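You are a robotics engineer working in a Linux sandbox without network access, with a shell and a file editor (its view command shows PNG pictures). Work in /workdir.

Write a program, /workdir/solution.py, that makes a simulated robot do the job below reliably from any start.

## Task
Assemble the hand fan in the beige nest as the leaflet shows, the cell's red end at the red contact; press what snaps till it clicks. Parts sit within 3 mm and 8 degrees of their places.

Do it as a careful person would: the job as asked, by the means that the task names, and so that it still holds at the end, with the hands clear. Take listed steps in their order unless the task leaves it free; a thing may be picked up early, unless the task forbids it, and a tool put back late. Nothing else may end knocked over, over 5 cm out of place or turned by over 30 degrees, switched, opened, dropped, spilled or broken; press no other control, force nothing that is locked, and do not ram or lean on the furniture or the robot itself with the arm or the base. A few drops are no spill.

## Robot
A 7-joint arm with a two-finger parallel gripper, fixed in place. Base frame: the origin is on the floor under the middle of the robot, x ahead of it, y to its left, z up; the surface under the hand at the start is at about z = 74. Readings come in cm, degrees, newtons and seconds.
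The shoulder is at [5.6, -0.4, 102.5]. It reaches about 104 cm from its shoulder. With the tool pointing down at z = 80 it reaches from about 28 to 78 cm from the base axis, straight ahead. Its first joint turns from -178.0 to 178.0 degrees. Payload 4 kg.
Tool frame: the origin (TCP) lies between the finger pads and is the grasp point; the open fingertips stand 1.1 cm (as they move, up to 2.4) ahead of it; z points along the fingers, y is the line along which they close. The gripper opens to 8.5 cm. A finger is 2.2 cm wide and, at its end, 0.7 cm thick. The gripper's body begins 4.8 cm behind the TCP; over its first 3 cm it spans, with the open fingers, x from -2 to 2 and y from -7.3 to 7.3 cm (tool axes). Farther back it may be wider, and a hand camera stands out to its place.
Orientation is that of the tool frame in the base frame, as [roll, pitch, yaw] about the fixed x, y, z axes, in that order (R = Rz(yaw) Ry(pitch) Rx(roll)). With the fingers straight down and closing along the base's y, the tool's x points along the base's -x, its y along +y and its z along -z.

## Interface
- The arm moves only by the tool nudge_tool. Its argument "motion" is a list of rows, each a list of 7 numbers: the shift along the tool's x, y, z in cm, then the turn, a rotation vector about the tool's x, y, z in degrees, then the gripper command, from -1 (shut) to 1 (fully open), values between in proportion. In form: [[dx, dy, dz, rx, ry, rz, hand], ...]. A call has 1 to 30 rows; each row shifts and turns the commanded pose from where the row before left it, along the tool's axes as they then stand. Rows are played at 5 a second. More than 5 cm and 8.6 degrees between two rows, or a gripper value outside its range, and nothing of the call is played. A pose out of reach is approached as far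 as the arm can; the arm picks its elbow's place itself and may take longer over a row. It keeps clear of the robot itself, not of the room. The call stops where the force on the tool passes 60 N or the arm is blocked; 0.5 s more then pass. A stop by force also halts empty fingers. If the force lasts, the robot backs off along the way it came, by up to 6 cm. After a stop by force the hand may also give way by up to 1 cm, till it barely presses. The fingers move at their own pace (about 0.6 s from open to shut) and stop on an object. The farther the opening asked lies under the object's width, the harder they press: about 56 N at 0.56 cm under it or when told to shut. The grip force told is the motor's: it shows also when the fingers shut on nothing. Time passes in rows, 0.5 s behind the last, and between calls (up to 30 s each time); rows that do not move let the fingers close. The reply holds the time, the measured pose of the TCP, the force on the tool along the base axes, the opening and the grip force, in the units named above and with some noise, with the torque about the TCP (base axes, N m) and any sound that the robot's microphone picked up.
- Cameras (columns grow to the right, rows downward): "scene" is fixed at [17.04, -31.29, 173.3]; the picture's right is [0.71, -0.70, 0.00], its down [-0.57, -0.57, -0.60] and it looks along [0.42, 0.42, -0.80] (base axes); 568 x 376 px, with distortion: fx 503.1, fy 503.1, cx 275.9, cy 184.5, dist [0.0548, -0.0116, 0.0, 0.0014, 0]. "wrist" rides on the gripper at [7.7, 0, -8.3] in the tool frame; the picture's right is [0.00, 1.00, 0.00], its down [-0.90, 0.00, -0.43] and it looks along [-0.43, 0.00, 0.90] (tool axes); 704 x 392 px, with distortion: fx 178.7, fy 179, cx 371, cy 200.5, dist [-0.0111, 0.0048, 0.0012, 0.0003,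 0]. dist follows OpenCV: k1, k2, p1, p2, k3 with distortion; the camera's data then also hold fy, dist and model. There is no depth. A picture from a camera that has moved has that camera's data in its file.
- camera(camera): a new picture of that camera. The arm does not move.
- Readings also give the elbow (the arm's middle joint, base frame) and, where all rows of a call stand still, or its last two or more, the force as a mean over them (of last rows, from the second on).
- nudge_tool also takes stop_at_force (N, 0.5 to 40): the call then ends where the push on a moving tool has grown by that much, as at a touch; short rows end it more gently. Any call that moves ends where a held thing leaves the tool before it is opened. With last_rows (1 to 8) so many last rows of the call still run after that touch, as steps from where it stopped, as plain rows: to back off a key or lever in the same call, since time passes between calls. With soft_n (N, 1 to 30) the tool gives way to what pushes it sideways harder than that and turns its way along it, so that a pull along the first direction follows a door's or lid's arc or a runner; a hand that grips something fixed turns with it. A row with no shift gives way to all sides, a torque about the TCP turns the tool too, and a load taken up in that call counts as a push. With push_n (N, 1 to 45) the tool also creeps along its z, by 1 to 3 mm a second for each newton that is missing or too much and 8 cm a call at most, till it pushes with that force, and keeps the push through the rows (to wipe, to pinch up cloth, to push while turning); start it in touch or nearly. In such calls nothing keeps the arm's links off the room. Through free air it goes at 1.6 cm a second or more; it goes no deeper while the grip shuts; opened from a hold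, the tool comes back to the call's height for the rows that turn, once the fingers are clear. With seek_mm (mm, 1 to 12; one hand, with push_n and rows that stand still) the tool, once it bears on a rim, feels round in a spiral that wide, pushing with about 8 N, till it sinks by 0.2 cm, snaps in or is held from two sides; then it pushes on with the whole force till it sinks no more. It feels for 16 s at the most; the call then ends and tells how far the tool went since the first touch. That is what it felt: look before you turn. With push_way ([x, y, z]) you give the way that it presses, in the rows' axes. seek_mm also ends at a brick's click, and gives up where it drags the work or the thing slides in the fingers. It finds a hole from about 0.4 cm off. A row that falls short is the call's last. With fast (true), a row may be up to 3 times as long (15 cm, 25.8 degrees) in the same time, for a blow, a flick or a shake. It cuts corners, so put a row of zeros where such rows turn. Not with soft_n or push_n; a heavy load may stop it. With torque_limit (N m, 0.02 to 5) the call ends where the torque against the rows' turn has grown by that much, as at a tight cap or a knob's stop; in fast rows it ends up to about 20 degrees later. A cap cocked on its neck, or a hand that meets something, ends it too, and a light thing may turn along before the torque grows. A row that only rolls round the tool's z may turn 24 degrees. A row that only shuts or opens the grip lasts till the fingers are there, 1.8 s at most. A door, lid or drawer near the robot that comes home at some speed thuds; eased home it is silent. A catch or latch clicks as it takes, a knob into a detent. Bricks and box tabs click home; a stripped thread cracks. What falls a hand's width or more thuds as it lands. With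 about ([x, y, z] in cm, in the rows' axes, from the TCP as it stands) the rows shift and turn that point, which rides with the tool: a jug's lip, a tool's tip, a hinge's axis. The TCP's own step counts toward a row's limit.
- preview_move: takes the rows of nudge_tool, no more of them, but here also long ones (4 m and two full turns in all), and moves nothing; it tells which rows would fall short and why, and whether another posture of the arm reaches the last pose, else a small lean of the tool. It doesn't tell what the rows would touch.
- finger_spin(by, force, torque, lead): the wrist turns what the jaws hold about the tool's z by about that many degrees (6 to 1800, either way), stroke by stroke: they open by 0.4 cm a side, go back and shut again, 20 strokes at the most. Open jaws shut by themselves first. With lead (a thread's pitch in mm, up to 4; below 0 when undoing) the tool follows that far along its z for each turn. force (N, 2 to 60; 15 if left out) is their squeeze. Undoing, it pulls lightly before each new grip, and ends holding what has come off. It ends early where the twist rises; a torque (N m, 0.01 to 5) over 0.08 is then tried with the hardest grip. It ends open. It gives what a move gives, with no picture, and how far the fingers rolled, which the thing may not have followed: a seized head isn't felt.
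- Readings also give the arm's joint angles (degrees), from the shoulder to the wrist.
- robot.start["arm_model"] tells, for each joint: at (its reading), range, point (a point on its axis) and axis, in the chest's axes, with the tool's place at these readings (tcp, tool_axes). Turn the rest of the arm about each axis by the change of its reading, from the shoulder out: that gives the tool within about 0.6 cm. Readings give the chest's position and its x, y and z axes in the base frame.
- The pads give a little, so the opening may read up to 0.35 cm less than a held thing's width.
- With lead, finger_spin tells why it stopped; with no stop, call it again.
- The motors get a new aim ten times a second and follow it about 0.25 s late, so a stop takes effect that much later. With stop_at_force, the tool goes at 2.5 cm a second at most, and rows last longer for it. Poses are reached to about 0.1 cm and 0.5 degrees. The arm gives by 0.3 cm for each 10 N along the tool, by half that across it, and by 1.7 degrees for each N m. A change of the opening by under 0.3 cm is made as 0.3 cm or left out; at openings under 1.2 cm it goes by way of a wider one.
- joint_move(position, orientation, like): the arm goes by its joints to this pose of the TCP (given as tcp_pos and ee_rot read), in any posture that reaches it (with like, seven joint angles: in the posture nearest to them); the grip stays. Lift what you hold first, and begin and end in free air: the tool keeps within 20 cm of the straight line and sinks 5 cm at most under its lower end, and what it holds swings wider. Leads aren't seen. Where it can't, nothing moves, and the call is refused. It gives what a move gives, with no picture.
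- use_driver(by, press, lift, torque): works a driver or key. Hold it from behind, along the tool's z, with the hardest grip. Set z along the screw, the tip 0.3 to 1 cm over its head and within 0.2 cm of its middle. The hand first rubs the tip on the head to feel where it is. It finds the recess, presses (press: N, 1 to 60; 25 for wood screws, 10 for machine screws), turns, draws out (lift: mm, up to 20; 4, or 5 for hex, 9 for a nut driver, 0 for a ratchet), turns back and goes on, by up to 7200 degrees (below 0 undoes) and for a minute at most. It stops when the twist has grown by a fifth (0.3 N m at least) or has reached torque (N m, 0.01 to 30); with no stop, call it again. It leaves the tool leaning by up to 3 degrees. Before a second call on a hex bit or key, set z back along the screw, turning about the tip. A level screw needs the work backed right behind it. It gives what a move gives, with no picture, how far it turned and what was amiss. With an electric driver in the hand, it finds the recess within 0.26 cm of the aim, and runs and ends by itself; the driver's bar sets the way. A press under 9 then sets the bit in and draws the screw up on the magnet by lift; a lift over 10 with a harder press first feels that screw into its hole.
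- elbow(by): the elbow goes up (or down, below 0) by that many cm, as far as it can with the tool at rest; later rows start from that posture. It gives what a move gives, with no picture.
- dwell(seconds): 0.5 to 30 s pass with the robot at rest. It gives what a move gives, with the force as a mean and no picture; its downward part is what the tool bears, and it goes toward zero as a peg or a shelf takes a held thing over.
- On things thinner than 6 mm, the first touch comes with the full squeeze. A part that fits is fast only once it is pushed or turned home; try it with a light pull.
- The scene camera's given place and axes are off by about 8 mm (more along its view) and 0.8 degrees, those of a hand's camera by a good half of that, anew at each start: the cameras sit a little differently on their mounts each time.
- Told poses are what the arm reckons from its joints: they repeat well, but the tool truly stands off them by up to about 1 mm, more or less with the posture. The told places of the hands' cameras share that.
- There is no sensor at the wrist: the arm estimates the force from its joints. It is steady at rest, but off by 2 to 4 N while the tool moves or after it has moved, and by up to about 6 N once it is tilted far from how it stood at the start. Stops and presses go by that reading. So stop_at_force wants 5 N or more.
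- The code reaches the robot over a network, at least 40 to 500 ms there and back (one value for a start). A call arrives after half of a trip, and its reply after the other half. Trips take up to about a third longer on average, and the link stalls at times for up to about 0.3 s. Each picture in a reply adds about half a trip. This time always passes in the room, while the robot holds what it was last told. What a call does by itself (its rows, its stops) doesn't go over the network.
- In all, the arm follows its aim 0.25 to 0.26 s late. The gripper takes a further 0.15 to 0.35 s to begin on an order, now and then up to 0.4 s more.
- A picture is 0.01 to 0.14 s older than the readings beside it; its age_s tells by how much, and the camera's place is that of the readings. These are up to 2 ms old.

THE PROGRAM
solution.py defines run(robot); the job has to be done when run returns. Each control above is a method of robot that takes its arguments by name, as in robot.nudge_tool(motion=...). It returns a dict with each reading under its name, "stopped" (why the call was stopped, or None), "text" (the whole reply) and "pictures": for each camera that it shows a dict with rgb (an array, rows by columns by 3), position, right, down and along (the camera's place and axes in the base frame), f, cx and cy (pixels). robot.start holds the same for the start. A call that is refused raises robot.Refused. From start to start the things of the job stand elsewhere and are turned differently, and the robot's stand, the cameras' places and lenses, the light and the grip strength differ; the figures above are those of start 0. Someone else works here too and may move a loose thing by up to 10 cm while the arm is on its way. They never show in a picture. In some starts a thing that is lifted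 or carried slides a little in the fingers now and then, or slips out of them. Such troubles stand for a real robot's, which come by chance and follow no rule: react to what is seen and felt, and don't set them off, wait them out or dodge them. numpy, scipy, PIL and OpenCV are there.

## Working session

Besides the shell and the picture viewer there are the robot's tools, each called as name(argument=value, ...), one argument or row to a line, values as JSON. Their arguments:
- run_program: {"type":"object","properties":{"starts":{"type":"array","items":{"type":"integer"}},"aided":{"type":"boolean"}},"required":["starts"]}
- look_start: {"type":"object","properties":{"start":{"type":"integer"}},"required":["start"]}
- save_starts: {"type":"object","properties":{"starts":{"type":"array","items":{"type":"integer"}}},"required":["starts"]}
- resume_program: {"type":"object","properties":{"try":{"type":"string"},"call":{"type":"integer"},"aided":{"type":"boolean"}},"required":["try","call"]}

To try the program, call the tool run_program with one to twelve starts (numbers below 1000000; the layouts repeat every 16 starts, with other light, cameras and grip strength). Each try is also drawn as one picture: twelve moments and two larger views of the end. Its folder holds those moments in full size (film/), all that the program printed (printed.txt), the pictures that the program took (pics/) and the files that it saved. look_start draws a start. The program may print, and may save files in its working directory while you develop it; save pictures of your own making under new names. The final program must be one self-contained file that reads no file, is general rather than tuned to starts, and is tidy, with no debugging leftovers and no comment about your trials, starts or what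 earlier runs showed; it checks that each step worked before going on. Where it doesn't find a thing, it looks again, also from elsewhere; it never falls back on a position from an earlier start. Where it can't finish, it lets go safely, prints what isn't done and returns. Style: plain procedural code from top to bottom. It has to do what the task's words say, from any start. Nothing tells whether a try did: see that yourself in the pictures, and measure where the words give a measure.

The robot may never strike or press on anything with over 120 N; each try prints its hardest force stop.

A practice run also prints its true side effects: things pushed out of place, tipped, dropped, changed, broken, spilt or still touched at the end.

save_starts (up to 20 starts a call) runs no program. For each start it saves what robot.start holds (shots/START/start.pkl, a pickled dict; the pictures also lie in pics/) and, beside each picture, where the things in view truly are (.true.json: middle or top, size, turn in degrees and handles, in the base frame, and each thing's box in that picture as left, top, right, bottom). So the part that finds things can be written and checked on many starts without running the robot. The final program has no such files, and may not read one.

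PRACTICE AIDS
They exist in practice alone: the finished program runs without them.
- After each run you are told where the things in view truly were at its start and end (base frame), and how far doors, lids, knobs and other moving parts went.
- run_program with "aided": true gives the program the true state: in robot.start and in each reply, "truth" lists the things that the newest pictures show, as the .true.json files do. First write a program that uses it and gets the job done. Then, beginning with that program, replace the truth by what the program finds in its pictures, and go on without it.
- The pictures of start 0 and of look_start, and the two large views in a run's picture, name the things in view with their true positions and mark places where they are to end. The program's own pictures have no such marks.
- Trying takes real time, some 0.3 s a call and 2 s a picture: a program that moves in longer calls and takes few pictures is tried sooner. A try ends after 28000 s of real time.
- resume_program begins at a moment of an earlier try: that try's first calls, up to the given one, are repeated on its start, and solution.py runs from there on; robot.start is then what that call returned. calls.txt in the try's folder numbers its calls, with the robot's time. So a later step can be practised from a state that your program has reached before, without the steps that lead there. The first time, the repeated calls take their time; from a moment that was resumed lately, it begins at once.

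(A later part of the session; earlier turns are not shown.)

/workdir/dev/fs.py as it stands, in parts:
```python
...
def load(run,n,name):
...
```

```bash
cd /workdir && cat src/f_plan.py
```

```text
# ---------------------------------------------------------------- planning

def box_points(low, high, spacing):
    counts = np.ceil(np.subtract(high, low) / spacing).astype(int) + 1
    axes = [np.linspace(*axis) for axis in zip(low, high, counts)]
    return np.stack(np.meshgrid(*axes), axis=-1).reshape(-1, 3)


def hand_points(opening):
    """Points all over the fingertips, and over the rest of the hand with its camera and wrist."""
    half, tip = opening / 2, tip_length(opening)
    pad = np.vstack([box_points((-1.1, half, tip - 1.6), (1.1, half + 0.7, tip), (0.4, 0.18, 0.4)),
                     box_points((-0.7, half + 1.2, tip - 1.6), (0.7, half + 1.2, tip - 0.5), 0.4)])
    finger = np.vstack([box_points((-1.1, half, tip - 3.7), (1.1, half + 1.3, tip - 1.9), 0.8),
                        box_points((-1.4, half, -7.5), (1.4, half + 3.1, tip - 3.9), 1.2),
                        box_points((-2, 0, -9.5), (2, max(6, half + 3.1), -5.5), 1.5)])
    wrist = [(*point, z) for z in range(-8, -36, -3) for point in ring(4 if z > -12 else 5, 12)]
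    camera = box_points((4, -3, -11), (9.7, 3, -7.6), 1.5)
    return np.vstack([pad, pad * (1, -1, 1)]), np.vstack([finger, finger * (1, -1, 1), wrist, camera])


def obstacles(but=None, closely=False):
    """The bodies to keep clear of; what has been fitted counts as a whole, or closely, wall by wall."""
    fixed = now["screens"] + surroundings()["solids"] if closely else now["fixtures"] + now["built"]
    return fixed + [thing["bulk"] for name, thing in now["things"].items() if name != but]


def clearance(tool, opening, bodies):
    """The room between the hand and the things around it; the fingertips need less of it than the rest."""
    tips, rest = (apply(tool, points) for points in hand_points(opening))
    room = rest[:, 2].min() - TABLE - 0.4
    for planes in bodies:
        if distance(planes, tool[:3, 3]) < 30:
            room = min(room, distance(planes, tips).min(), distance(planes, rest).min() - 0.4)
    return room


def reachable(tool):
    """Whether the arm takes this pose with room to spare in its joints."""
    wrist = tool[:3, 3] - 31 * tool[:3, 2] - SHOULDER
    if not 30 < norm(wrist) < 71.3 or norm(wrist[:2]) < 20:
        return False
    sag = np.arccos((31.43 ** 2 + norm(wrist) ** 2 - 42.08 ** 2) / (2 * 31.43 * norm(wrist)))
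    slope = np.arcsin(wrist[2] / norm(wrist)) - sag
    forearm = np.cos(slope) * direction(heading(wrist)) + np.sin(slope) * UP
    twist = wrap(yaw_and_lean(tool)[0] - bearing(tool[:3, 3]))
    return forearm @ tool[:3, 2] > np.cos(np.radians(108)) and abs(twist) < 150


def raised(tool, height):
    return pose(height * UP) @ tool


def top_of_all(start, end, breadth):
    """The height of the tallest thing near the way between two points, the leaflet and the wall apart."""
    points = np.linspace(start, end, 30)
    return max([TABLE + 2.3] + [planes[-1, 3] for planes in obstacles()[len(now["screens"]):] if distance(planes[:-1], points).min() < breadth])


def lowest(tool):
    """The height of the lowest point of the hand and of what it holds."""
    points = list(hand_points(now["width"]))
    if now["held"]:
        points.append(apply(now["held"]["pose"], PARTS[now["held"]["name"]]["shape"]["edges"][:, :3]))
    return apply(tool, np.vstack(points))[:, 2].min()


def wrist_flipped():
    """Whether the wrist has come back from a steep lean bent the other way, which leaves it little room to turn."""
    joints = now["reply"]["joint angles"]
    return joints[5] < 0 and abs(wrap(joints[4])) > 60 and now["tool"][2, 2] < -0.85


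def contorted():
    """Whether the empty arm is in a posture that it should leave: the wrist flipped, or the shoulder facing backwards."""
    joints = now["reply"]["joint angles"]
    return not now["held"] and (wrist_flipped() or (joints[1] < 0 and abs(joints[2]) > 90))


def unwind():
    """Take the arm to its plain posture. The wrist flips back only with an empty hand that is about in line with the forearm."""
    ahead, side = np.clip(bearing(now["tool"][:3, 3]), -20, 20), np.sign(now["reply"]["joint angles"][6])
    high = hand(np.r_[(SHOULDER + 54 * direction(ahead))[:2], TABLE + 26], ahead - 50 * side, 36 * direction(ahead)[:2])
    eased = raised(now["tool"], 4) @ flat(0, 0, 0, 25 * side * (abs(now["reply"]["joint angles"][6]) > 160))
    back = min(0, now["leaflet"][0, 3] - 14 - eased[0, 3]) if "leaflet" in now else 0
    move(eased, pose((back, 0, 8)) @ eased, high)
    raise_elbow()
    log("!! unwind", now["reply"]["joint angles"], now["tool"][:3, 3])
    if now["tool"][2, 3] > TABLE + 20 and not now["held"]:
        try:
            note(now["robot"].joint_move(position=high[:3, 3].tolist(), like=[float(ahead), 10, 0, 115, 0, 20, float(-50 * side)],
                                         orientation=Rotation.from_matrix(high[:3, :3]).as_euler("xyz", degrees=True).tolist()))
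        except now["robot"].Refused as refusal:
            print("The wrist could not be unwound:", refusal)
    move(hand(high[:3, 3], ahead))
    log("!! unwound", now["reply"]["joint angles"])


def travel(target, again=False):
    """Go to a pose: up, across above everything on the way and round the leaflet, and down."""
    start = now["tool"]
    ends = [start, target]
    if norm(start[:2, 3] - target[:2, 3]) > 12:
        limit = now["leaflet"][0, 3] - 12 if "leaflet" in now else 100
        ends[1:1] = [pose((limit - end[0, 3], 0, 0)) @ end for end in ends if end[0, 3] > limit]
    held = now["held"]
    breadth = 4 + (norm(apply(held["pose"], PARTS[held["name"]]["shape"]["edges"][:, :3])).max() if held else 3)
    level = max(top_of_all(a[:3, 3], b[:3, 3], breadth) for a, b in zip(ends, ends[1:])) + 1.2
    way = [raised(end, max(0, level - lowest(end))) for end in ends]
    arrived = move(*way, target)
    if (contorted() or not arrived) and not now["reply"]["stopped"] and not again:
        unwind()
        return travel(target, again=True)
    if arrived and lowest(target) > TABLE + 2.5:
        raise_elbow()
    return arrived


def likeness_to_misses(tool):
    """How much a grasp is like those that have failed."""
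    return sum(1 / (1 + (norm(turn_of(inverse(old) @ tool)) / 20) ** 2 + norm(old[:3, 3] - tool[:3, 3]) ** 2) for old in now["missed"])


def grasp_pose(frame, grip, yaw, pitch=0.0, roll=0.0, slide=0.0):
    """The tool's pose for a grip. Pitched, it takes the part with the lower corner of its pads."""
    _, x, width, height = grip
    ahead = direction(yaw)
    tool = hand((0, 0, 0), yaw, (pitch * ahead + roll * np.cross(UP, ahead))[:2])
    tip = tip_length(width)
    corners = apply(tool, [(a, b * (width / 2 + 0.7), tip) for a in (-1.1, 1.1) for b in (-1, 1)])
    corner = np.clip(abs(pitch) / 40, 0, 1)
    touch = apply(tool, (-0.8 * corner * np.sign(pitch), 0, tip - 0.3))
    point = apply(frame, (x, 0, 0)) + slide * ahead - touch
    point[2] = frame[2, 3] + max(0.2 + 0.05 * bool(roll), height - 0.2 * corner - (width + 0.7) * np.sin(np.radians(abs(roll)))) - corners[:, 2].min()
    return pose(point) @ tool


def grips_of(name, rest):
    """The grips for a part as it lies, and whether it is round where they take it."""
    if standing(rest):
        return PARTS[name]["grips"], PARTS[name]["period"] in (0, 72)
    return [(0, 0, 2 * rest[2, 3], 0.2), (90, 0, 2 * norm(rest[:2, 3]), 0.2)], False


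def bites(name, thing, tool, width, slide):
    """Whether enough of a part comes between the pads; of a lying rod only what is level with its axis counts."""
    rest = thing["rest"]
    if standing(rest):
        return abs(slide) < 0.9 + 0.3 * np.ptp(apply(inverse(tool) @ thing["place"], PARTS[name]["shape"]["edges"][:, :3])[:, 0])
    half = rest[2, 3] + norm(rest[:2, 3]) - width / 2 - 0.15
    x, _, z = apply(inverse(tool), thing["middle"] + np.outer(np.linspace(-half, half, 9), direction(yaw_and_lean(tool)[0]))).T
    return np.minimum(1.1 - np.abs(x), tip_length(width) - z).max() > 0.12


def plan_grasp(name, thing):
    """The best free way to take a part. It is "final" if the part can be fitted from that grip."""
    frame = thing["place"] @ inverse(thing["rest"])
    grips, is_round = grips_of(name, thing["rest"])
    ahead, choices = bearing(frame[:3, 3]), []
    for number, grip in enumerate(grips):
        for yaw in (ahead + np.arange(-135, 136, 15) if is_round else heading(frame[:3, 0]) + grip[0] + np.array([0, 180])):
            for pitch in (0, 8, -8, 15, -15, 22, -22, 30, 37, 44, 51, 57):
                for roll in (0, 6, -6, 12, -12):
                    for slide in (0, 0.5, -0.5, 0.9, -0.9, 1.2, -1.2, 1.45, -1.45):
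                        final = not (number or pitch or roll) and abs(slide) < 0.6 and standing(thing["rest"])
                        cost = 30 * (not final) + abs(pitch) + 4 * abs(roll) + 40 * abs(slide) + 0.1 * abs(wrap(yaw - ahead))
                        choices.append((cost, final, grip, yaw, pitch, roll, slide))
    bodies, best = obstacles(but=name), None
    for cost, final, grip, yaw, pitch, roll, slide in sorted(choices, key=lambda choice: choice[0]):
        if best and cost > best["cost"]:
            break
        tool = grasp_pose(frame, grip, yaw, pitch, roll, slide)
        if bites(name, thing, tool, grip[2], slide) and reachable(tool) and reachable(raised(tool, 7)):
            for gap in (1.2, 0.6, 0.4):
                room = clearance(tool, grip[2] + gap, bodies)
                total = cost + 10 * (gap < 1) + 10 * (gap < 0.5) + 300 * max(0, 0.3 - room) + 25 * likeness_to_misses(tool)
                if not best or total < best["cost"]:
                    best = {"cost": total, "tool": tool, "width": grip[2], "opening": grip[2] + gap, "final": final, "room": room}
                if room > 0.3:
                    break
    return best


def pinches(points, floors):
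    """The ways that the pads can close along y on a part's outline, both given in the tool's axes.

    floors are up directions in which the fingertips have to stay above the part's lowest point.
    Gives the cost, the place of the TCP and the width for each.
    """
    x, y, z = points.T
    for side in x.mean() + np.arange(-4, 4.1, 0.4):
        near, inner = np.abs(x - side) < 1.35, np.abs(x - side) < 0.85
        deepest = min((up @ (side + edge, 0, 0) - (points @ up).min() - 0.15 - 1.5 * abs(up[1])) / -up[2] for up in floors for edge in (-1.1, 1.1))
        for front in deepest - np.arange(0, 1.7, 0.2):
            between = y[near & (z < front + 0.25)]
            if not len(between) or not 0.6 < np.ptp(between) < 6.5 or abs(between.min() + between.max()) > 0.15:
                continue
            width = np.ptp(between)
            faces = [points[inner & (z < front - 0.1) & (sign * y > width / 2 - 0.1)] for sign in (-1, 1)]
            if all(len(face) > 2 for face in faces):
                depth = min(front - face[:, 2].min() for face in faces)
                spread = min(norm(np.ptp(face, axis=0)) for face in faces)
                cost = width + 4 * abs(side - x.mean()) + 60 * max(0, 0.45 - depth) + 15 * max(0, 0.9 - depth) + 30 * max(0, 1.2 - spread)
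                yield cost, (side, 0, front - tip_length(width)), width


def plan_rescue(name, place):
    """The best way to take a part that lies askew, and how to set it down: in its plain way, or as near to that
    as one move goes. A slim part that would topple from there is laid on its side, for a second move."""
    part, choices = PARTS[name], []
    wanted = 0 if standing(part["rests"][-1][0]) else 90
    downs = [hand((0, 0, 0), 0, (lean, 0)) for lean in sorted(range(-38, 61, 2), key=abs)]
    edges = part["shape"]["edges"][:, :3]
    for spin in range(0, 360, 15 if part["period"] < 180 else 90):
        topples = heading((edges[:, 2].max() / 2, np.abs(edges @ direction(spin)).max()))
        for angle in range(0, 360, 10):
            grip = flat(0, 0, 0, spin) @ pose(turn=(0, angle, 0))
            axes = (place @ grip)[:3, :3]
            if abs(axes[2, 1]) > 0.6 or axes[2, 2] > -0.46 or axes[2, 0] < -0.65:
                continue
            tilts = np.degrees(np.arccos(np.clip([down[2, :3] @ grip[2, :3] for down in downs], -1, 1)))
            on_its_side = wanted or topples < min(40, 2 * tilts.min())
            index = np.argmin(np.round(np.abs(tilts - 90) if on_its_side else tilts))
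            down, left = downs[index], abs(tilts[index] - wanted)
            points = apply(inverse(grip), outline_of(part["shape"], -100 * grip[:3, 2])[:, :3])
            rest = down @ inverse(grip)
            rest = pose(-apply(down, points).min(axis=0) * UP - apply(down, points).mean(axis=0) * (1, 1, 0)) @ rest
            cost = 1.5 * left + 20 * (left > 5) + 15 * (2 + axes[2, 2] + down[2, 2]) + 30 * abs(axes[2, 1])
            choices += [(cost + more, place @ grip @ pose(point), width, rest, left) for more, point, width in pinches(points, (axes[2], down[2, :3]))]
    bodies, best = obstacles(but=name, closely=True), None
    for cost, tool, width, rest, left in sorted(choices, key=lambda choice: choice[0]):
        if best and cost > best["cost"]:
            break
        cost += 40 * likeness_to_misses(tool)
        if (not best or cost < best["cost"]) and reachable(tool) and reachable(raised(tool, 6)) and clearance(tool, width, bodies) > 0:
            for gap in (1.2, 0.7, 0.45):
                room = clearance(tool, width + gap, bodies)
                total = cost + 25 * (1.2 - gap) + 100 * max(0, 0.3 - room)
                if room > 0.03 and (not best or total < best["cost"]):
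                    best = {"cost": total, "tool": tool, "width": width, "opening": width + gap, "rest": rest, "left": left, "room": room}
    return best


def plan_drag(name, place):
    """Where the shut fingertips can bear on a hemmed-in part, and the shift that takes it farthest from the walls round it."""
    points = apply(place, PARTS[name]["shape"]["edges"][:, :3])
    tops, bottom = points[points[:, 2] > points[:, 2].max() - 0.2], points[:, 2].min()
    top = tops.mean(axis=0) if norm(tops - tops.mean(axis=0)).min() < 2 else tops[norm(tops - points.mean(axis=0)).argmin()]
    sides = points[points[:, 2] > bottom + 0.3]
    bodies = obstacles(but=name, closely=True)
    walls = [planes for planes in bodies if planes[planes[:, 2] > 0.99, 3].min(initial=300) > bottom + 0.4]
    shifts = []
    for angle in range(0, 360, 15):
        for length in (1, 2, 3):
            room = min(distance(planes, sides + length * direction(angle)).min() for planes in walls)
            if room < -0.15:
                break
            shifts.append((room, length * direction(angle)))
    tools = [hand((0, 0, 0), bearing(top) + turn, lean * direction(bearing(top))[:2])
             for lean in (0, 15, 30) for turn in sorted(range(-90, 91, 15), key=abs)]
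    for _, shift in sorted(shifts, key=lambda entry: -entry[0])[:4]:
        for tool in tools:
            tool = pose(top + 0.3 * unit(shift) - apply(tool, (0, 0, tip_length(0)))) @ tool
            if reachable(tool) and min(clearance(end, 0, bodies) for end in (tool, pose(shift) @ tool)) > 0.05:
                return tool, shift
    return None
```

```bash
cd /workdir && cat src/h_handle.py
```

```text
# ---------------------------------------------------------------- taking and laying down

def slack_for(name, rest, shift, turn):
    return shift, shift, 0, 0, 0, turn if PARTS[name]["period"] or rest is None or not standing(rest) else 0


def remember(name, place, rest, exact=False):
    """Put a part on the map; it has no rest if it lies askew."""
    now["things"][name] = {"place": place, "rest": rest, "quality": 0.6, "fresh": False, "exact": exact,
                           "bulk": bulk(PARTS[name]["shape"], place), "middle": middle_of(name, place)}


def forget(name):
    if name in now["things"]:
        now["last seen"][name] = now["things"].pop(name)["middle"]


def free(tool, opening, name=None, room=0.5):
    return reachable(tool) and reachable(raised(tool, 6)) and clearance(tool, opening, obstacles(but=name)) > room


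def retreat(height=3.0):
    for _ in range(3):
        if move(raised(now["tool"], height)):
            return


def picture_of(point, far, leans=range(10, 61, 5), aside=0.15, across=0.0):
    """A picture of a place, from the first of these leans for which there is room; None if there is none."""
    now["opening"] = 8.5
    for view in (camera_over(point, bearing(point), lean, far + more, aside, across) for more in (0, 5) for lean in leans):
        if reachable(view) and clearance(view, 8.5, obstacles()) > 1:
            travel(view)
            return snap()
    return None


def views_round(point, far):
    """Pictures of a place from three sides."""
    pictures = [picture_of(point, far, across=0.45), picture_of(point, far, (35, 45, 55, -15, -8, 60), 0.25), picture_of(point, far, across=-0.45)]
    return [without_the_known(picture) for picture in pictures if picture]


def look_near(name, point):
    """Look for a part, however it may lie, round a point; gives the surest finding."""
    shape, findings, wide = PARTS[name]["shape"], [(0, None, None)], views_round(point, 23)
    for rough in search(name, wide, point, 15)[:4] if wide else []:
        if findings[-1][0] > 0.6 or rating(shape, rough, wide, surroundings()["solids"])[0] < 0.2:
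            break
        close = views_round(middle_of(name, rough), 17 + size_of(shape) / 8)
        findings += [settled(name, place, close) for place in search(name, close, middle_of(name, rough), 3)[:1]] if close else []
        log("look near", name, findings[-1][0], findings[-1][2] is None, describe(name, findings[-1][1]))
    return max(findings, key=lambda finding: finding[0])


def mapped(name, quality):
    return name in now["things"] and now["things"][name]["quality"] > quality


def scan(name):
    """Look over the table, and closely at whatever resembles a part, till it is on the map; gives the places looked at closely."""
    hints = []
    for station in sorted(STATIONS + MORE_STATIONS, key=lambda station: abs(station[0] - bearing(now["tool"][:3, 3]))):
        now["opening"] = 8.5
        travel(station_pose(*station))
        picture = snap()
        update(picture)
        for seen in sightings(PARTS[name], picture, picture["pose"][:2, 3], 40):
            point = middle_of(name, seen["place"])
            if not mapped(name, 0.55) and seen["quality"] > 0.25 and all(norm(point - hint) > 2 for hint in hints):
                hints.append(point)
                close = picture_of(point, 17 + size_of(PARTS[name]["shape"]) / 4)
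                if close:
                    update(close, 20)
        log("look for", name, now["things"].get(name, {}).get("quality"), len(hints))
        if mapped(name, 0.55):
            break
    return hints


def look_for(name):
    """Look for a part where it was last, then, a few times at most, all over the table; tells whether it was found."""
    last = now["last seen"].get(name)
    best = (0, None, None) if last is None else look_near(name, np.r_[last[:2], TABLE + 1])
    sure = min(0.5 + 0.03 * len(now["missed"]), 0.6)
    points = [now["nest"][:3, 3] + (x, y, 1) for x, y in mesh((-14, 12), (0, -22, 22, -42, 42))]
    points.sort(key=lambda point: -norm(point - now["nest"][:3, 3]) if last is None else norm(point - last))
    if best[0] < sure:
        now["searches"] += 1
        if now["searches"] > 4:
            return False
        points[:0] = scan(name)[:4]
        if mapped(name, 0.4) and best[0] > 0.25 and norm(now["things"][name]["middle"] - middle_of(name, best[1])) < 3:
            sure = 0.25
        elif mapped(name, 0.55):
            return True
    seen = now["things"].pop(name, None)
    for point in points:
        if best[0] < sure:
            best = max(best, look_near(name, point), key=lambda finding: finding[0])
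    if seen and seen["quality"] > best[0] < sure:
        now["things"][name] = seen
    elif best[0] > 0.25:
        remember(name, *best[1:], exact=True)
    return name in now["things"]


def hover_pose(name, thing, grasp):
    """Above a grasp, and drawn back so that the camera looks straight down on a small part."""
    hover = raised(grasp["tool"], 6)
    offset = (thing["middle"] - (hover @ now["mount"])[:3, 3]) * (1, 1, 0)
    small = np.ptp(PARTS[name]["shape"]["edges"][:, 0]) < 7
    for share in ((1, 0.6, 0.3) if small else (0.3,)):
        tool = pose(share * offset) @ hover
        if reachable(tool) and clearance(tool, grasp["opening"], obstacles()) > 1:
            return tool
    return grasp["tool"] @ pose((-1, 0, -7))


def locate(name):
    """Hover over a part; if a fresh picture shows it where it was thought to be, gives the planned grasp."""
    thing = now["things"][name]
    grasp = plan_grasp(name, thing)
    if thing.pop("exact", False):
        return grasp
    if grasp:
        now["opening"] = grasp["opening"]
        travel(hover_pose(name, thing, grasp))
        update(snap(), 20)
    seen = now["things"].get(name)
    log("seen", name, seen and (seen["fresh"], round(seen["quality"], 2), seen["middle"], seen["middle"] - thing["middle"]), truth(name, 0))
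    if not (grasp and seen and seen["fresh"]):
        now["things"][name] = thing
        forget(name)
    elif norm(seen["middle"] - thing["middle"]) < 1.5:
        return plan_grasp(name, seen)
    return None


def comes_free(thing, before):
    """Lift a gripped part that lies at the housing a little; if the housing comes along, put both down again."""
    if min((distance(planes, thing["middle"]) for planes in now["built"]), default=9) > 2.5:
        return True
    start = now["tool"]
    move(raised(start, 1.2))
    shares = [fit(assembly(), now["housing"], [picture], (0.03, 0.03, 0, 0, 0, 0), (1.2,))[1] for picture in (before, snap())]
    log("!! comes free", *shares)
    if shares[1] < 0.7 * shares[0]:
        play(route([start], 0.3), stop_at_force=8)
    return shares[1] >= 0.7 * shares[0]


def take(name, grasp):
    """Close the fingers on a part and measure how it sits in them; tells whether they have it."""
    shape, thing = PARTS[name]["shape"], now["things"][name]
    now["opening"], now["clicked"] = grasp["opening"], False
    if travel(grasp["tool"] @ pose((0, 0, -3))):
        play(route([grasp["tool"]], 1), stop_at_force=8)
    miss = norm(now["tool"][:3, 3] - grasp["tool"][:3, 3])
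    log("take", grasp.get("final"), grasp.get("room"), *yaw_and_lean(grasp["tool"]), "miss", miss)
    if miss < 0.3:
        set_opening(max(0, grasp["width"] - 0.55))
        picture = snap()
        place, share = fit(shape, thing["place"], [picture], slack_for(name, thing["rest"], 0.15, 3))
        log("gripped", now["width"], now["reply"]["grip_force"], share, ((inverse(picture["tool"]) @ place)[:3, 3] - (inverse(picture["tool"]) @ thing["place"])[:3, 3])[:2], (inverse(picture["tool"]) @ place)[:3, 3], turn_of(inverse(thing["place"]) @ place).round(1))
        askew = thing["rest"] is None
        if -0.3 < now["width"] - grasp["width"] < max(0.17, 0.045 * grasp["width"]) and (comes_free(thing, picture) if askew else share > 0.25):
            now["missed"], now["carried"] = [], True
            now["held"] = {"name": name, "pose": inverse(picture["tool"]) @ (thing["place"] if askew else place),
                           "width": now["width"], "rest": grasp.get("rest", thing["rest"])}
            del now["things"][name]
            return True
        set_opening(grasp["opening"])
    now["missed"].append(grasp["tool"])
    if len(now["missed"]) % 2 == 0:
        forget(name)
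    retreat()
    return False


def end_view(place, length, end):
    """The tool's pose from which the camera looks at one end of a lying rod."""
    yaw = heading(end * place[:3, 2])
    tool = hand((0, 0, 0), yaw, -20 * direction(yaw)[:2])
    return pose(apply(place, (0, 0, length / 2)) + 2.6 * UP - 1.0 * direction(yaw) - apply(tool, (0, 0, 1.4))) @ tool


def righting_grasp(place, length, end=1):
    """The tool's pose that takes a lying part by its top, leaning so far that it can stand the part up."""
    yaw = heading(-end * place[:3, 2])
    tool = hand((0, 0, 0), yaw, 60 * direction(yaw)[:2])
    corner = apply(place, (0, 0, length / 2 + end * (length / 2 - 0.25)))
    corner[2] = TABLE + 0.15
    return pose(corner - apply(tool, (-1.1, 0, tip_length(1.3)))) @ tool


def can_right(name, place):
    length, width = PARTS[name]["shape"]["edges"][:, 2].max(), PARTS[name]["grips"][0][2]
    return all(free(righting_grasp(place, length, end), width + 1.2, name) and free(end_view(place, length, end), 4, name)
               for end in (1, -1))


def workable(name, place, rest):
    """Whether the next step is possible with a part that lies so."""
    if min(abs(rest[2, 2] - plain[2, 2]) for plain, _ in PARTS[name]["rests"]) > 0.1:
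        rescue = plan_rescue(name, place)
        return bool(rescue) and rescue["left"] < 5
    if not standing(rest):
        return can_right(name, place)
    grip = PARTS[name]["grips"][0]
    yaws = [bearing(place[:3, 3])] if PARTS[name]["period"] in (0, 72) else heading(place[:3, 0]) + np.array([0, 180])
    return any(free(grasp_pose(place, grip, yaw), grip[2] + 3, name) for yaw in yaws)


def clear_of_all(name, place, room):
    points = apply(place, PARTS[name]["shape"]["edges"][::3, :3])
    return min(distance(planes[:-1], points).min() for planes in obstacles(but=name)) > room


def free_spot(name, rest):
    """The nearest place on the table where the held part can be laid so and then worked with."""
    held, here = now["held"]["pose"], now["tool"][:3, 3]
    middle = middle_of(name, rest) * (1, 1, 0)
    spots = [np.r_[(SHOULDER + radius * direction(angle))[:2], TABLE] for radius in range(38, 64, 3) for angle in range(-56, 57, 4)]
    spots = [spot for spot in spots if 36 < spot[0] and distance(now["table"], spot) < -12]
    spots = [spot for spot in spots if min(distance(planes[:-1], spot) for planes in obstacles()) > 4]
    turns = [turn for turn in (0, 30, -30, 60, -60, 90, -90, 120, -120) if not wrist_flipped() or turn * now["reply"]["joint angles"][4] > 0]
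    for choosy in (True, False):
        for spot in sorted(spots, key=lambda spot: norm(spot - here)):
            ahead = bearing(spot) - yaw_and_lean(rest @ inverse(held))[0]
            for turn in turns:
                place = flat(*spot, ahead + turn) @ pose(-middle) @ rest
                if clear_of_all(name, place, 2.5) and free(place @ inverse(held), now["width"] + 1.2, room=0.5 * choosy):
                    if not choosy or workable(name, place, rest):
                        return place
    return flat(*spots[0], bearing(spots[0]) - yaw_and_lean(rest @ inverse(held))[0]) @ pose(-middle) @ rest


def let_go(gap):
    now["held"] = None
    set_opening(now["width"] + gap)
    retreat()


def lay(name, rest):
    """Put the held part down on a free spot, lying that way."""
    for _ in range(3):
        place = free_spot(name, rest)
        tool = place @ inverse(now["held"]["pose"])
        log("lay at", place[:3, 3], *yaw_and_lean(tool))
        arrived = travel(raised(tool, 3.5))
        if now["held"]:
            update(snap(), 12)
        if not now["held"] or (arrived and clear_of_all(name, place, 1.5)):
            break
    for force in (5, 7):
        if now["held"] and now["tool"][2, 3] > tool[2, 3] + 0.4:
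            play(route([raised(tool, -1)], 0.4), stop_at_force=force)
            log("laid", (now["tool"][:3, 3] - tool[:3, 3]).round(2))
    if now["held"]:
        let_go(1.2)
        remember(name, place, rest)


def stand_up(name):
    """Find the open end of a lying rod, take the rod by the other one and stand it on the table."""
    thing, shape = now["things"][name], PARTS[name]["shape"]
    length, width = shape["edges"][:, 2].max(), PARTS[name]["grips"][0][2]
    now["opening"], views = 4, {}
    for end in (1, -1):
        travel(end_view(thing["place"], length, end))
        views[end] = snap()
    place, share = fit(shape, thing["place"], list(views.values()), (0.2, 0.2, 0, 0, 0, 5))
    darkness = {end: bore_darkness(name, views[end], place, end) for end in views}
    log("bore", share, darkness, place[:3, 3] - thing["place"][:3, 3], heading(place[:3, 2]))
    if darkness[1] > darkness[-1]:
        place = place @ pose((0, 0, length), (180, 0, 0))
    thing["place"] = place
    if share > 0.4 and take(name, {"tool": righting_grasp(place, length), "width": width, "opening": width + 1.2}):
        lay(name, UPRIGHT)


def drag(name):
    """Draw a part that the fingers cannot get round a little way into the open."""
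    plan = plan_drag(name, now["things"][name]["place"])
    log("!! drag", plan and plan[1])
    if plan:
        tool, shift = plan
        travel(raised(tool, 4))
        set_opening(0)
        play(route([raised(tool, 1), raised(tool, -0.6)], 0.4), stop_at_force=5)
        play(route([pose(shift) @ now["tool"]], 0.3), push_n=5, soft_n=12)
        retreat(10)
    forget(name)
    update(snap(), 20)


def fetch(name):
    """One step towards holding a part upright, in the grip that it is fitted with; tells whether it is held so."""
    thing = now["things"][name]
    if thing["rest"] is None:
        grasp = plan_rescue(name, thing["place"])
        log("rescue", grasp and {k: round(float(grasp[k]), 2) for k in ("cost", "width", "opening", "left", "room")})
        if not grasp or len(now["missed"]) % 4 == 3:
            now["missed"].append(thing["place"])
            drag(name)
        elif take(name, grasp):
            lay(name, grasp["rest"])
            if name in now["things"] and grasp["left"] < 5:
                remember(name, levelled(name, now["things"][name]["place"]), PARTS[name]["rests"][-1][0])
                return False
        forget(name)
        return False
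    grasp = locate(name)
    if not grasp:
        return False
    thing = now["things"][name]
    if grasp["room"] < 0 or len(now["missed"]) % 6 > 3:
        thing["rest"] = None
    elif not standing(thing["rest"]) and can_right(name, thing["place"]):
        stand_up(name)
    elif take(name, grasp):
        if grasp["final"]:
            return True
        lay(name, thing["rest"])
    return False
```

```bash
cd /workdir && cat src/i_fit.py && cat src/d_arm.py && cat dev/t_far.py && cat dev/hooks.py && cat mk.sh
```

```text
# ---------------------------------------------------------------- fitting

AIMS = [(0, 0), (0, -0.08), (0, 0.08), (0, 0), (0.09, 0), (-0.09, 0)]  # where to aim, in turn, if a part does not go in


def assembly():
    return joined([(PARTS[name]["shape"], place) for name, place in now["fitted"].items()])


def seat_pose(name):
    """The tool's pose in which the held part is in its seat, with the camera towards the ring where there is a choice."""
    part, held = PARTS[name], now["held"]["pose"]
    seat = now["housing"] @ part["seat"]
    off = heading((seat @ inverse(held))[:3, 0]) - heading(seat[:3, 0]) - 180
    turn = min(range(0, 360, part["period"] if part["period"] >= 180 else 1), key=lambda turn: abs(wrap(off + turn)))
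    return seat @ flat(0, 0, 0, turn) @ inverse(held)


def measure(name):
    """Tells whether a picture shows the held part still in its place in the fingers; it refines that place."""
    picture = snap()
    expected = picture["tool"] @ now["held"]["pose"]
    place, share = fit(PARTS[name]["shape"], expected, [picture], slack_for(name, UPRIGHT, 0.15, 2), others=[(assembly()["solids"], now["housing"])])
    log("  held", share, (inverse(picture["tool"]) @ place)[:2, 3] - now["held"]["pose"][:2, 3], turn_of(place @ inverse(expected))[2], "err", (inverse(now["housing"] @ PARTS[name]["seat"]) @ place)[:3, 3].round(2), truth(name, 1))
    shift = place[:3, 3] - expected[:3, 3]
    if share < 0.3 or norm(shift) > 0.22:
        return False
    now["held"]["pose"] = inverse(picture["tool"]) @ pose(shift / 2) @ expected
    return True


def push(force):
    """Bear down with a force. The arm gives outwards under load, so the push leans a little towards its base."""
    way = unit(-UP - 0.25 * direction(bearing(now["tool"][:3, 3]))) @ now["tool"][:3, :3]
    return play([], rest=6, push_n=force, push_way=list(map(float, way)))


def insert(name):
    """Lower the held part till it is deep enough or clicks, and let go; if it does not go in, lay it down to be looked at afresh."""
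    part = PARTS[name]
    x, y, _ = apply(inverse(now["housing"] @ part["seat"]), (now["tool"] @ now["held"]["pose"])[:3, 3])
    if now["fitted"] and abs(x) > 1.5 * abs(y):
        travel(pose(np.sign(y) * 9 * now["housing"][:3, 1]) @ raised(seat_pose(name), part["drop"] + 0.6))
    for _ in range(3 if now["held"] else 0):
        if not travel(raised(seat_pose(name), part["drop"] + 0.6)) or not now["held"] or not measure(name):
            break
        seat = pose(now["housing"][:3, :2] @ AIMS[now["attempts"] % len(AIMS)]) @ seat_pose(name)
        now["attempts"] += 1
        move(raised(seat, part["drop"] + 0.2))
        if now["held"]:
            play(route([raised(seat, part["hold off"] or -0.4)], 0.25), stop_at_force=6)
            state("touch")
        limit = seat[2, 3] + part["hold off"] + 0.12 * part["snaps"] + 0.15
        if now["held"] and now["tool"][2, 3] > limit and not now["clicked"]:
            push(10)
            state("!! nudged")
        if not now["held"]:
            break
        if now["tool"][2, 3] < limit or now["clicked"]:
            turn = heading((inverse(now["housing"]) @ now["tool"] @ now["held"]["pose"])[:3, 0])
            let_go(0.45)
            remember(name, now["housing"] @ part["seat"] @ flat(0, 0, 0, turn), None)
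            return
        move(raised(seat, part["drop"] + 0.6))
    if now["held"]:
        lay(name, UPRIGHT)
        forget(name)


def seated(name, place):
    """Whether a part at this pose is in its seat, or just short of it. A round one looks much alike either way up."""
    period, off = PARTS[name]["period"], inverse(now["housing"] @ PARTS[name]["seat"]) @ place
    shift = middle_of(name, off) - middle_of(name, UPRIGHT)
    straight = period < 180 or abs(wrap(heading(off[:3, 0]), period)) < 8
    return straight and (off[2, 2] if period else abs(off[2, 2])) > 0.98 and norm(shift[:2]) < 0.3 and abs(shift[2]) < 0.45


def press(name):
    """Press a part home with the fingertips, till it clicks if it snaps; tells whether it is home.

    The height at which a part clicks is the gauge for the next ones."""
    part = PARTS[name]
    x, height, opening = part["press"]
    point = apply(now["housing"] @ part["seat"], (x, 0, height + tip_length(opening) + now["gauge"]))
    home = hand(point, heading(-now["housing"][:3, 0]))
    if not travel(raised(home, 3)):
        return False
    set_opening(opening)
    move(raised(home, 1.2))
    for force in (6, 8):
        if now["tool"][2, 3] > point[2] + 0.45:
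            play(route([raised(home, -0.4)], 0.25), stop_at_force=force)
    first = now["tool"][2, 3] - point[2]
    if first < 0.45:
        for force in (10, 18, 26, 34, 40, 45):
            push(force)
            if now["clicked"] or not part["snaps"]:
                break
        else:
            play(route([raised(now["tool"], -0.3)], 0.1), rest=4)
    proud = now["tool"][2, 3] - point[2]
    log("pressed", first, proud, force, now["reply"]["contact_force"], now["clicked"], now["gauge"])
    retreat(3.5)
    if now["clicked"] and abs(proud) < 0.4:
        now["gauge"] += 0.7 * proud
        return True
    return -0.25 < proud < (0.05 if part["snaps"] else 0.22)


def centred(housing, picture, parts):
    """The housing's pose, set sideways by the change of tint along its outline; both sides count alike."""
    start = now["nest"] @ HOUSING_IN_NEST
    start = start @ pose(((inverse(start) @ housing)[0, 3], 0, 0))
    head, top = 3.82 if "grille" in parts else 2.63, 2.64 if "cover" in parts else 1.02
    outlines = [loop(circle(5), head, 0.3), line((6, -2, top), (18.3, -2, top)) + line((18.3, 2, top), (6, 2, top))]
    tints = {**picture, "image": 900 * picture["image"] / (picture["image"].sum(axis=2, keepdims=True) + 30)}
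    samples = [visible_edges(model(outline), start, picture) for outline in outlines]
    edges = [find_edges(tints, pixels, normals, 3.5) for _, pixels, normals in samples]

    def misses(values):
        rows = [values / (0.3, 1.5, 2, 2)]
        for swell, (points, pixels, normals), (offsets, strengths) in zip(values[2:], samples, edges):
            moved = project(picture, apply(start @ flat(0, values[0], 0, values[1]), points))
            rows.append(np.clip(strengths / 15, 0, 1) ** 2 * (np.sum((moved - pixels) * normals, axis=1) + swell - offsets))
        return np.concatenate(rows)

    y, yaw = least_squares(misses, np.zeros(4), loss="soft_l1", f_scale=0.3).x[:2]
    return start @ flat(0, y, 0, yaw)


def inspect(name, expected):
    """Look at a part in its seat; gives its place in the housing, if it is there and the housing still lies in the nest."""
    shape, now["opening"] = PARTS[name]["shape"], 5
    travel(camera_over(middle_of(name, expected), yaw_and_lean(now["tool"])[0], 0, 17, 0.1))
    picture = snap()
    place, share = fit(shape, expected, [picture], slack_for(name, UPRIGHT, 0.2, 3), others=[(assembly()["solids"], now["housing"])])
    housing = place
    if now["fitted"]:
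        housing = fit(assembly(), now["housing"], [picture], (0.1, 0.1, 0, 0, 0, 0.5), (3, 2, 1.5, 1.2), [(shape["solids"], place)])[0]
    if norm((inverse(now["nest"] @ HOUSING_IN_NEST) @ housing)[:3, 3]) < 0.4:
        housing = centred(housing, picture, [*now["fitted"], name])
    off = inverse(now["nest"] @ HOUSING_IN_NEST) @ housing
    log("SEATED", name, share, 0, ((inverse(housing) @ place)[:3, 3] - PARTS[name]["seat"][:3, 3])[:2], wrap(heading((inverse(housing) @ place)[:3, 0]), 180), "housing", off[:2, 3], heading(off[:3, 0]), truth(name, 1))
    if share < 0.35 or norm(off[:3, 3]) > 0.3:
        return None
    now["housing"] = housing
    if not now["fitted"]:
        place = housing
    return inverse(housing) @ place if seated(name, place) else None


def install(name):
    """Fetch a part, fit it, press it home and check it; tells whether that is done."""
    part, presses = PARTS[name], 0
    now.update(missed=[], attempts=0, searches=0, carried=False)
    for _ in range(24):
        if name not in now["things"] and not look_for(name):
            return False
        place = now["things"][name]["place"]
        if presses < 2 and seated(name, place):
            presses += 1
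            forget(name)
            seat = part["seat"] @ flat(0, 0, 0, heading((inverse(now["housing"]) @ place)[:3, 0]))
            if part["press"] and not press(name):
                continue
            place = inspect(name, now["housing"] @ seat)
            if place is None and presses == 2 and now["clicked"]:
                place = seat
            if place is not None:
                now["loose"].remove(name)
                now["fitted"][name] = place
                now["built"] += [bulk(body, now["housing"] @ place) for body in (HOUSING_BODIES if name == "housing" else [part["shape"]])]
                return True
        elif fetch(name):
            presses = 0
            insert(name)
    return False


def run(robot):
    wake(robot)
    try:
        if survey():
            for name in PARTS:
                if not install(name):
                    break
    except robot.Refused as refusal:
        print("The robot refused a move:", refusal)
    if now["held"]:
        lay(now["held"]["name"], now["held"]["rest"])
    retreat(10)
    print("Not fitted: " + ", ".join(now["loose"]) if now["loose"] else "The fan is assembled.")
# ---------------------------------------------------------------- the arm

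def note(reply):
    """Keep the newest readings."""
    now["reply"], now["width"] = reply, reply["gripper_width"]
    now["tool"] = pose(np.array(reply["tcp_pos"]) + now["bias"])
    now["tool"][:3, :3] = Rotation.from_euler("xyz", reply["ee_rot"], degrees=True).as_matrix()
    if any(row.startswith("heard") and ("snap" in row or "click" in row) for row in reply.get("text", "").splitlines()):
        now["clicked"] = True
    if now["held"] and ("left the tool" in str(reply["stopped"]) or now["width"] < now["held"]["width"] - 0.4):
        now["last seen"][now["held"]["name"]] = now["tool"][:3, 3] + 2 * now["tool"][:3, 2]
        now["held"] = None
    return reply


def hand(point, yaw, lean=(0, 0)):
    """A tool pose: fingers down, camera towards yaw, then the fingers leaning towards x and y."""
    return pose(point, (lean[1], -lean[0], 0)) @ flat(0, 0, 0, yaw) @ pose(turn=(180, 0, 0))


def yaw_and_lean(tool):
    lean = np.degrees(np.arccos(np.clip(-tool[2, 2], -1, 1))) * unit(tool[:2, 2])
    return heading((pose(turn=(-lean[1], lean[0], 0)) @ tool)[:3, 0]), lean


def bearing(point):
    return heading(point[:2] - SHOULDER[:2])


def tip_length(width):
    """How far the fingertips stand ahead of the TCP at an opening."""
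    return 2.4 - 1.35 * (max(width, 0) / 8.5) ** 2.2


def play(way, rest=1, **options):
    """Move the tool along poses, the first of which is where it stands."""
    grip = float(np.clip(now["opening"] / 4.25 - 1, -1, 1))
    steps = [inverse(before) @ after for before, after in zip(way, way[1:])] + [np.eye(4)] * rest
    rows = [[*map(float, step[:3, 3]), *map(float, turn_of(step)), grip] for step in steps]
    for first in range(0, len(rows), 30):
        behind = first and norm(now["tool"][:3, 3] - way[first][:3, 3]) + norm(turn_of(inverse(now["tool"]) @ way[first])) / 5 > 1.5
        if behind or note(now["robot"].nudge_tool(motion=rows[first:first + 30], **options))["stopped"]:
            break
    return now["reply"]


def route(targets, stride=4.5):
    """Poses in short steps from the tool through the targets; the wrist never winds up."""
    joints = now["reply"]["joint angles"]
    yaw, lean = yaw_and_lean(now["tool"])
    wound = joints[0] + joints[6]
    here = np.r_[now["tool"][:3, 3], wound + wrap(yaw - wound), lean]
    way = [now["tool"]]
    for target in targets:
        yaw, lean = yaw_and_lean(target)
        ahead = bearing(target[:3, 3])
        there = np.r_[target[:3, 3], ahead + wrap(yaw - ahead), lean]
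        count = int(np.ceil(max(norm(there[:3] - here[:3]) / stride, norm(there[3:] - here[3:]) / 7.5, 1)))
        way += [hand(point[:3], point[3], point[4:]) for point in np.linspace(here, there, count + 1)[1:]]
        here = there
    return way


def move(*targets):
    """Go through the targets in free air, gently with a part that could roll away; tells whether the tool arrived."""
    reply = play(route(targets, 1.5 if now["held"] and now["held"]["name"] in ROLLING else 4.5))
    return not reply["stopped"] and norm(now["tool"][:3, 3] - targets[-1][:3, 3]) < 1


def set_opening(opening):
    now["opening"] = opening
    play([], rest=3)


def raise_elbow():
    if abs(now["reply"]["joint angles"][2]) > 30:
        note(now["robot"].elbow(by=20))


def finger_mask(picture):
    """Where the picture shows the room and not the hand."""
    rows, columns = picture["image"].shape[:2]
    covered = np.zeros((rows, columns), np.uint8)
    half, tip = picture["width"] / 2, tip_length(picture["width"])
    pad = [(1.1, half + y, tip + z) for y, z in ((0, -0.1), (0.7, -0.1), (1.3, -1.9), (1.5, -3.8), (0, -3.8))]
    links = [(1.6, half - 0.2, tip - 4), (1.5, half + 3.1, tip - 3.9), (1.6, 6.5, -7.5), (2, 0, -7.5)]
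    palm = [(2, -4.5, -5), (2, 4.5, -5), (4, -4.5, -8), (4, 4.5, -8)]
    for corners in (pad, links, palm):
        for side in (-1, 1):
            points = np.vstack([np.multiply(corners, (face, side, 1)) for face in (-1, 1)])
            pixels = project(picture, apply(picture["tool"], points))
            cv2.fillConvexPoly(covered, cv2.convexHull(np.round(pixels[pixels[:, 0] > -999]).astype(np.int32)), 1)
    clear = 1 - cv2.dilate(covered, np.ones((3, 3), np.uint8))
    return cv2.erode(clear, np.ones((3, 3), np.uint8), borderValue=0)


def told_pose(shot):
    told = pose(shot["position"])
    told[:3, :3] = Rotation.from_matrix(np.stack([shot["right"], shot["down"], shot["along"]], axis=1)).as_matrix()
    return told


def place_picture(picture):
    """Give a picture its true pose, by what is known of the camera's mount."""
    picture["pose"] = picture["told"] @ now["correction"]
    picture["tool"] = picture["told"] @ inverse(now["mount"])
    picture["clear"] = finger_mask(picture)
    return picture


def snap():
    shot = now["robot"].camera(camera="wrist")["pictures"]["wrist"]
    picture = {key: shot[key] for key in ("f", "fy", "cx", "cy", "dist")}
    picture.update(told=told_pose(shot), width=now["width"], reading=pose(-now["bias"]) @ now["tool"],
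                   image=cv2.GaussianBlur(shot["rgb"].astype(np.float32), (0, 0), 0.6))
    return place_picture(picture)


def wake(robot):
    now.clear()
    now.update(robot=robot, bias=np.zeros(3), correction=np.eye(4), opening=8.5, screens=[], things={},
               loose=list(PARTS), fitted={}, fixtures=[], built=[], missed=[], held=None, clicked=False, gauge=0.0)
    now["last seen"] = {}
    note(robot.start)
    now["mount"] = inverse(now["tool"]) @ told_pose(robot.start["pictures"]["wrist"])


from w import *
def log(*a): pass
st,calls,n=pickle.load(open('/workdir/runs/046_start155/ck_grille.pkl','rb')); now.update(st); print('resume call',calls)
for r in (95,97,98,99,100,101,103,105):
    p=SHOULDER+r*direction(35.4); place=flat(p[0],p[1],TABLE,0); remember('grille',place,UPRIGHT)
    g=plan_grasp('grille',now['things']['grille']); print(r,g and (np.round(yaw_and_lean(g['tool'])[1]),round(g['room'],2),round(g['cost'])))


# ---- dev hooks
import pickle as _pk, time as _time, glob as _glob
np.set_printoptions(precision=3, suppress=True, linewidth=170, legacy="1.25")
_dev = {"n": 0, "truth": {}, "calls": 0}
TN = {"housing": "fan housing", "board": "circuit board", "cell": "battery cell", "port": "charging port", "motor": "fan motor", "rotor": "small rotor", "grille": "front grille", "cap": "centre cap", "cover": "long cover", "knob": "speed knob", "key": "power key", "red contact": "red contact", "black contact": "black contact"}
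_snap = snap
class _Spy:
    def __init__(s, r): s.r = r; s.start = r.start; s.Refused = r.Refused; s.keep(r.start)
    def keep(s, o):
        for t in o.get("truth") or []: _dev["truth"][t["name"]] = {**t, "call": _dev["calls"]}
        if "wrist" in (o.get("pictures") or {}): _dev["rgb"] = o["pictures"]["wrist"]["rgb"]
    def __getattr__(s, k):
        def f(**kw):
            o = getattr(s.r, k)(**kw); _dev["calls"] += 1; s.keep(o)
            if k != "camera":
                with open("replies.txt", "a") as h: h.write(f"#{_dev['calls']} {k} { {a: (b if a != 'motion' else len(b)) for a, b in kw.items()} }\n{o['text']}\n")
                odd = [l for l in o["text"].split("\n") if l.startswith("heard")]
                if o.get("stopped") and "as much as was asked" not in o["stopped"]: odd.append(o["stopped"][:150])
                if odd: log("      !!", *odd)
            return o
        return f
def _state(): return {k: v for k, v in now.items() if k not in ("robot", "reply")}
class _Enough(Exception): pass
def snap():
    if _dev["n"] > _dev.get("limit", 1e9): raise _Enough()
    p = _snap(); _dev["n"] += 1; p["n"] = _dev["n"]
    q = {k: v for k, v in p.items() if k not in ("image", "clear")}; q["rgb"] = _dev["rgb"]; q["truth"] = dict(_dev["truth"])
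    q["now"] = _state(); q["call"] = _dev["calls"]
    _pk.dump(q, open(f"p{_dev['n']:03d}.pkl", "wb"))
    return p
def log(*a):
    with open("log.txt", "a") as h: print(f"[c{_dev['calls']} p{_dev['n']}]", *[round(float(x), 2) if isinstance(x, (float, np.floating)) else x for x in a], file=h)
def truth(name, rel):
    t = _dev["truth"].get(TN[name])
    if not t: return ""
    c = apply(inverse(now["housing"] @ PARTS[name]["seat"]), t["centre"])[:2].round(2) if rel else t["centre"][:2]
    return f"TRUE {c} foot {t['foot_top_z'][0] - (rel and (now['housing'] @ PARTS[name]['seat'])[2, 3] + .03):.1f} yaw {t['yaw']} tilt {t['tilt']}" + (" (old)" if t["call"] != _dev["calls"] else "")
def state(tag):
    r = now["reply"]; h = now.get("held")
    p = (inverse(now["housing"] @ (PARTS[h["name"]]["seat"] if h else np.eye(4))) @ now["tool"] @ (h["pose"] if h else pose((0, 0, tip_length(now["width"])))))[:3, 3]
    log("   ", tag, p.round(2), "F", r["contact_force"], "w", r["gripper_width"], "stop" if r["stopped"] else "")
def checkpoint(name):
    log("=====", name); _pk.dump((_state(), _dev["calls"], _dev["n"]), open(f"ck_{name.split()[0]}.pkl", "wb"))
def restore(robot, run, name):
    st, _dev["calls"], _dev["n"] = _pk.load(open(_glob.glob(f"/workdir/runs/{run}*/ck_{name.split()[0]}.pkl")[0], "rb"))
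    now.clear(); now.update(st); now["robot"] = _Spy(robot); play([])
_wake = wake
def wake(robot):
    if RESUME: now["robot"] = _Spy(robot)
    else: _wake(_Spy(robot))
RESUME = None
_install, _survey = install, survey
def install(name):
    if name not in now["loose"]: return True
    checkpoint(name); return _install(name)
def survey():
    if RESUME: restore(now["robot"].r, *RESUME); return True
    return _survey()

def describe(name, p):
    if p is None: return ""
    t = _dev["truth"].get(TN[name]); m = middle_of(name, p)
    return f"at {apply(inverse(now['housing']), m).round(1)} tilt {np.degrees(np.arccos(np.clip(p[2, 2], -1, 1))):.0f}" + (f" TRUE d {norm(m - t['centre']):.1f} tilt {t['tilt']}" + (" (old)" if t["call"] != _dev["calls"] else "") if t else "")

_install2 = install
def install(name):
    _dev["limit"] = _dev["n"] + LIMIT
    try:
        if _install2(name): return True
    except _Enough: pass
    _dev["limit"] = 1e9
    log("FAILED", name); print("FAILED", name)
    if not SKIP or name == "housing": return False
    if now["held"]: lay(name, now["held"]["rest"])
    now["things"].pop(name, None); now["loose"].remove(name); return True
SKIP = False
LIMIT = 220
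#!/bin/bash
# mk.sh [dev files...]: build solution.py
cd /workdir; cat src/*.py "$@" > solution.py; python3 -m py_compile solution.py
```

```bash
cd /workdir && grep -l "!! drag" runs/*/log.txt | head -20; grep -h "!! drag" runs/*/log.txt | head -20; ls shots | wc -l; ls shots/200 shots/200/pics; cat dev/w.py; python3 - <<'E'
import json,glob,numpy as np
for s in range(208,224):
    f=glob.glob(f'/workdir/shots/{s}/pics/*scene*.true.json')
    if not f: continue
    d=json.load(open(f[0]))
    if isinstance(d,dict): d=d.get('things',d)
    out=[]
    for t in d:
        c=t.get('centre') or t.get('middle')
        if c is None: continue
        r=np.hypot(c[0]-5.6,c[1]+.4)
        if r>78: out.append((t['name'],round(r),np.round(c[:2]).tolist()))
    print(s%16,out)
E
```

```text
runs/021_start42/log.txt
runs/021_start48/log.txt
runs/023_start33/log.txt
runs/023_start54/log.txt
runs/023_start56/log.txt
runs/023_start57/log.txt
runs/026_start59/log.txt
runs/026_start69/log.txt
runs/026_start70/log.txt
runs/035_start84/log.txt
runs/035_start85/log.txt
runs/035_start88/log.txt
runs/037_start96/log.txt
runs/041_start104/log.txt
runs/041_start112/log.txt
[c110 p43] !! drag None
[c382 p101] !! drag [-0. -3.  0.]
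[c145 p60] !! drag [-1.5    2.598  0.   ]
[c119 p48] !! drag [ 2.598 -1.5    0.   ]
[c261 p105] !! drag [-0. -3.  0.]
[c221 p68] !! drag None
[c233 p74] !! drag None
[c245 p80] !! drag None
[c263 p89] !! drag None
[c324 p119] !! drag None
[c336 p125] !! drag None
[c1809 p625] !! drag [-3.  0.  0.]
[c1826 p631] !! drag None
[c1839 p637] !! drag None
[c1852 p643] !! drag None
[c1864 p649] !! drag [-2.898 -0.776  0.   ]
[c189 p58] !! drag [-0. -3.  0.]
[c408 p127] !! drag [3. 0. 0.]
[c62 p24] !! drag [-2.598  1.5    0.   ]
[c79 p30] !! drag [-2.598  1.5    0.   ]
56
shots/200:
pics
start.pkl

shots/200/pics:
000_scene.json
000_scene.png
000_scene.true.json
000_wrist.json
000_wrist.png
000_wrist.true.json
"""offline helpers on top of src"""
import sys,os,glob,pickle,time; sys.path.insert(0,'/workdir/dev')
from u import save,grid,NAMES
for _f in sorted(glob.glob('/workdir/src/*.py')): exec(compile(open(_f).read(),_f,'exec'))
np.set_printoptions(precision=3,suppress=True,linewidth=170)
def lp(run,n,state=True):
    q=pickle.load(open(glob.glob(f'/workdir/runs/{run}/p{n:03d}.pkl')[0],'rb'))
    if state: now.clear(); now.update(q['now'])
    q['image']=cv2.GaussianBlur(q['rgb'].astype(np.float32),(0,0),0.6)
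    return place_picture(q)
def masked(p):
    im=p['rgb'].copy(); c=cv2.findContours(p['clear'],cv2.RETR_LIST,1)[0]; cv2.drawContours(im,c,-1,(0,255,0),1); return im
def survey_set(s):
    x=pickle.load(open('/workdir/dev/cals.pkl','rb'))[s]; P=[lp(f'01?_start{s}',n) for n in range(1,13)]
    now['correction']=pose(x[:3],x[3:6]); return [place_picture(p) for p in P],flat(x[6],x[7],74,x[8]),P[-1]['truth']
def crop(p,c=(371,215),w=150,k=3):
    im=p['rgb'][max(0,c[1]-w*2//3):c[1]+w*2//3,c[0]-w:c[0]+w]; im=cv2.resize(im,None,fx=k,fy=k,interpolation=cv2.INTER_CUBIC); cv2.putText(im,f"p{p['n']} c{p['call']}",(5,20),0,.6,(255,255,0),2); return im
def sheet(run,ns,cols=4,**k): save('t',grid([crop(lp(run,n),**k) for n in ns],cols))
def show(pic,shape,place,size=400,others=(),box=None,text=''):
    pts,px,nm=visible_edges(shape,place,pic,others)
    if len(px)==0: return np.zeros((size,size,3),np.uint8)
    lo,hi=px.min(0),px.max(0); c=(lo+hi)/2; w=(hi-lo).max()*1.2+10
    if box is not None: c=project(pic,apply(place,box[0])); w=box[1]
    k=size/w; M=np.array([[k,0,size/2-k*c[0]],[0,k,size/2-k*c[1]]])
    im=cv2.warpAffine(np.ascontiguousarray(pic['rgb']),M,(size,size),flags=cv2.INTER_CUBIC); im=(255*(im/255)**.75).astype(np.uint8)
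    off,st=find_edges(pic,px,nm,1.2)
    for p,o,s in zip(px,off,st):
        q=M@[*p,1]; cv2.circle(im,(int(round(q[0]*16)),int(round(q[1]*16))),18,(0,255,0) if abs(o)<0.8 and s>6 else (255,0,0),-1,cv2.LINE_AA,4)
    cv2.putText(im,f"p{pic.get('n')} {text}",(4,16),0,.5,(255,255,0),1); return im
0 [('front grille', 92, [76.0, 58.0])]
1 [('front grille', 82, [81.0, 32.0])]
2 [('front grille', 85, [82.0, 37.0])]
3 [('front grille', 86, [71.0, 55.0])]
4 [('front grille', 89, [77.0, 52.0]), ('leaflet', 81, [86.0, 8.0])]
5 [('front grille', 90, [81.0, 49.0])]
6 [('front grille', 84, [71.0, 53.0])]
7 [('circuit board', 86, [77.0, -49.0])]
8 [('small rotor', 88, [87.0, 34.0]), ('front grille', 87, [76.0, 51.0]), ('power key', 81, [82.0, -29.0])]
9 [('front grille', 92, [85.0, 46.0])]
10 [('front grille', 84, [88.0, 16.0])]
11 [('fan motor', 81, [67.0, 52.0]), ('front grille', 95, [80.0, 59.0])]
12 [('charging port', 79, [80.0, -28.0])]
13 [('front grille', 79, [72.0, 41.0])]
14 [('front grille', 87, [80.0, 44.0])]
15 [('fan motor', 85, [78.0, 44.0])]
```

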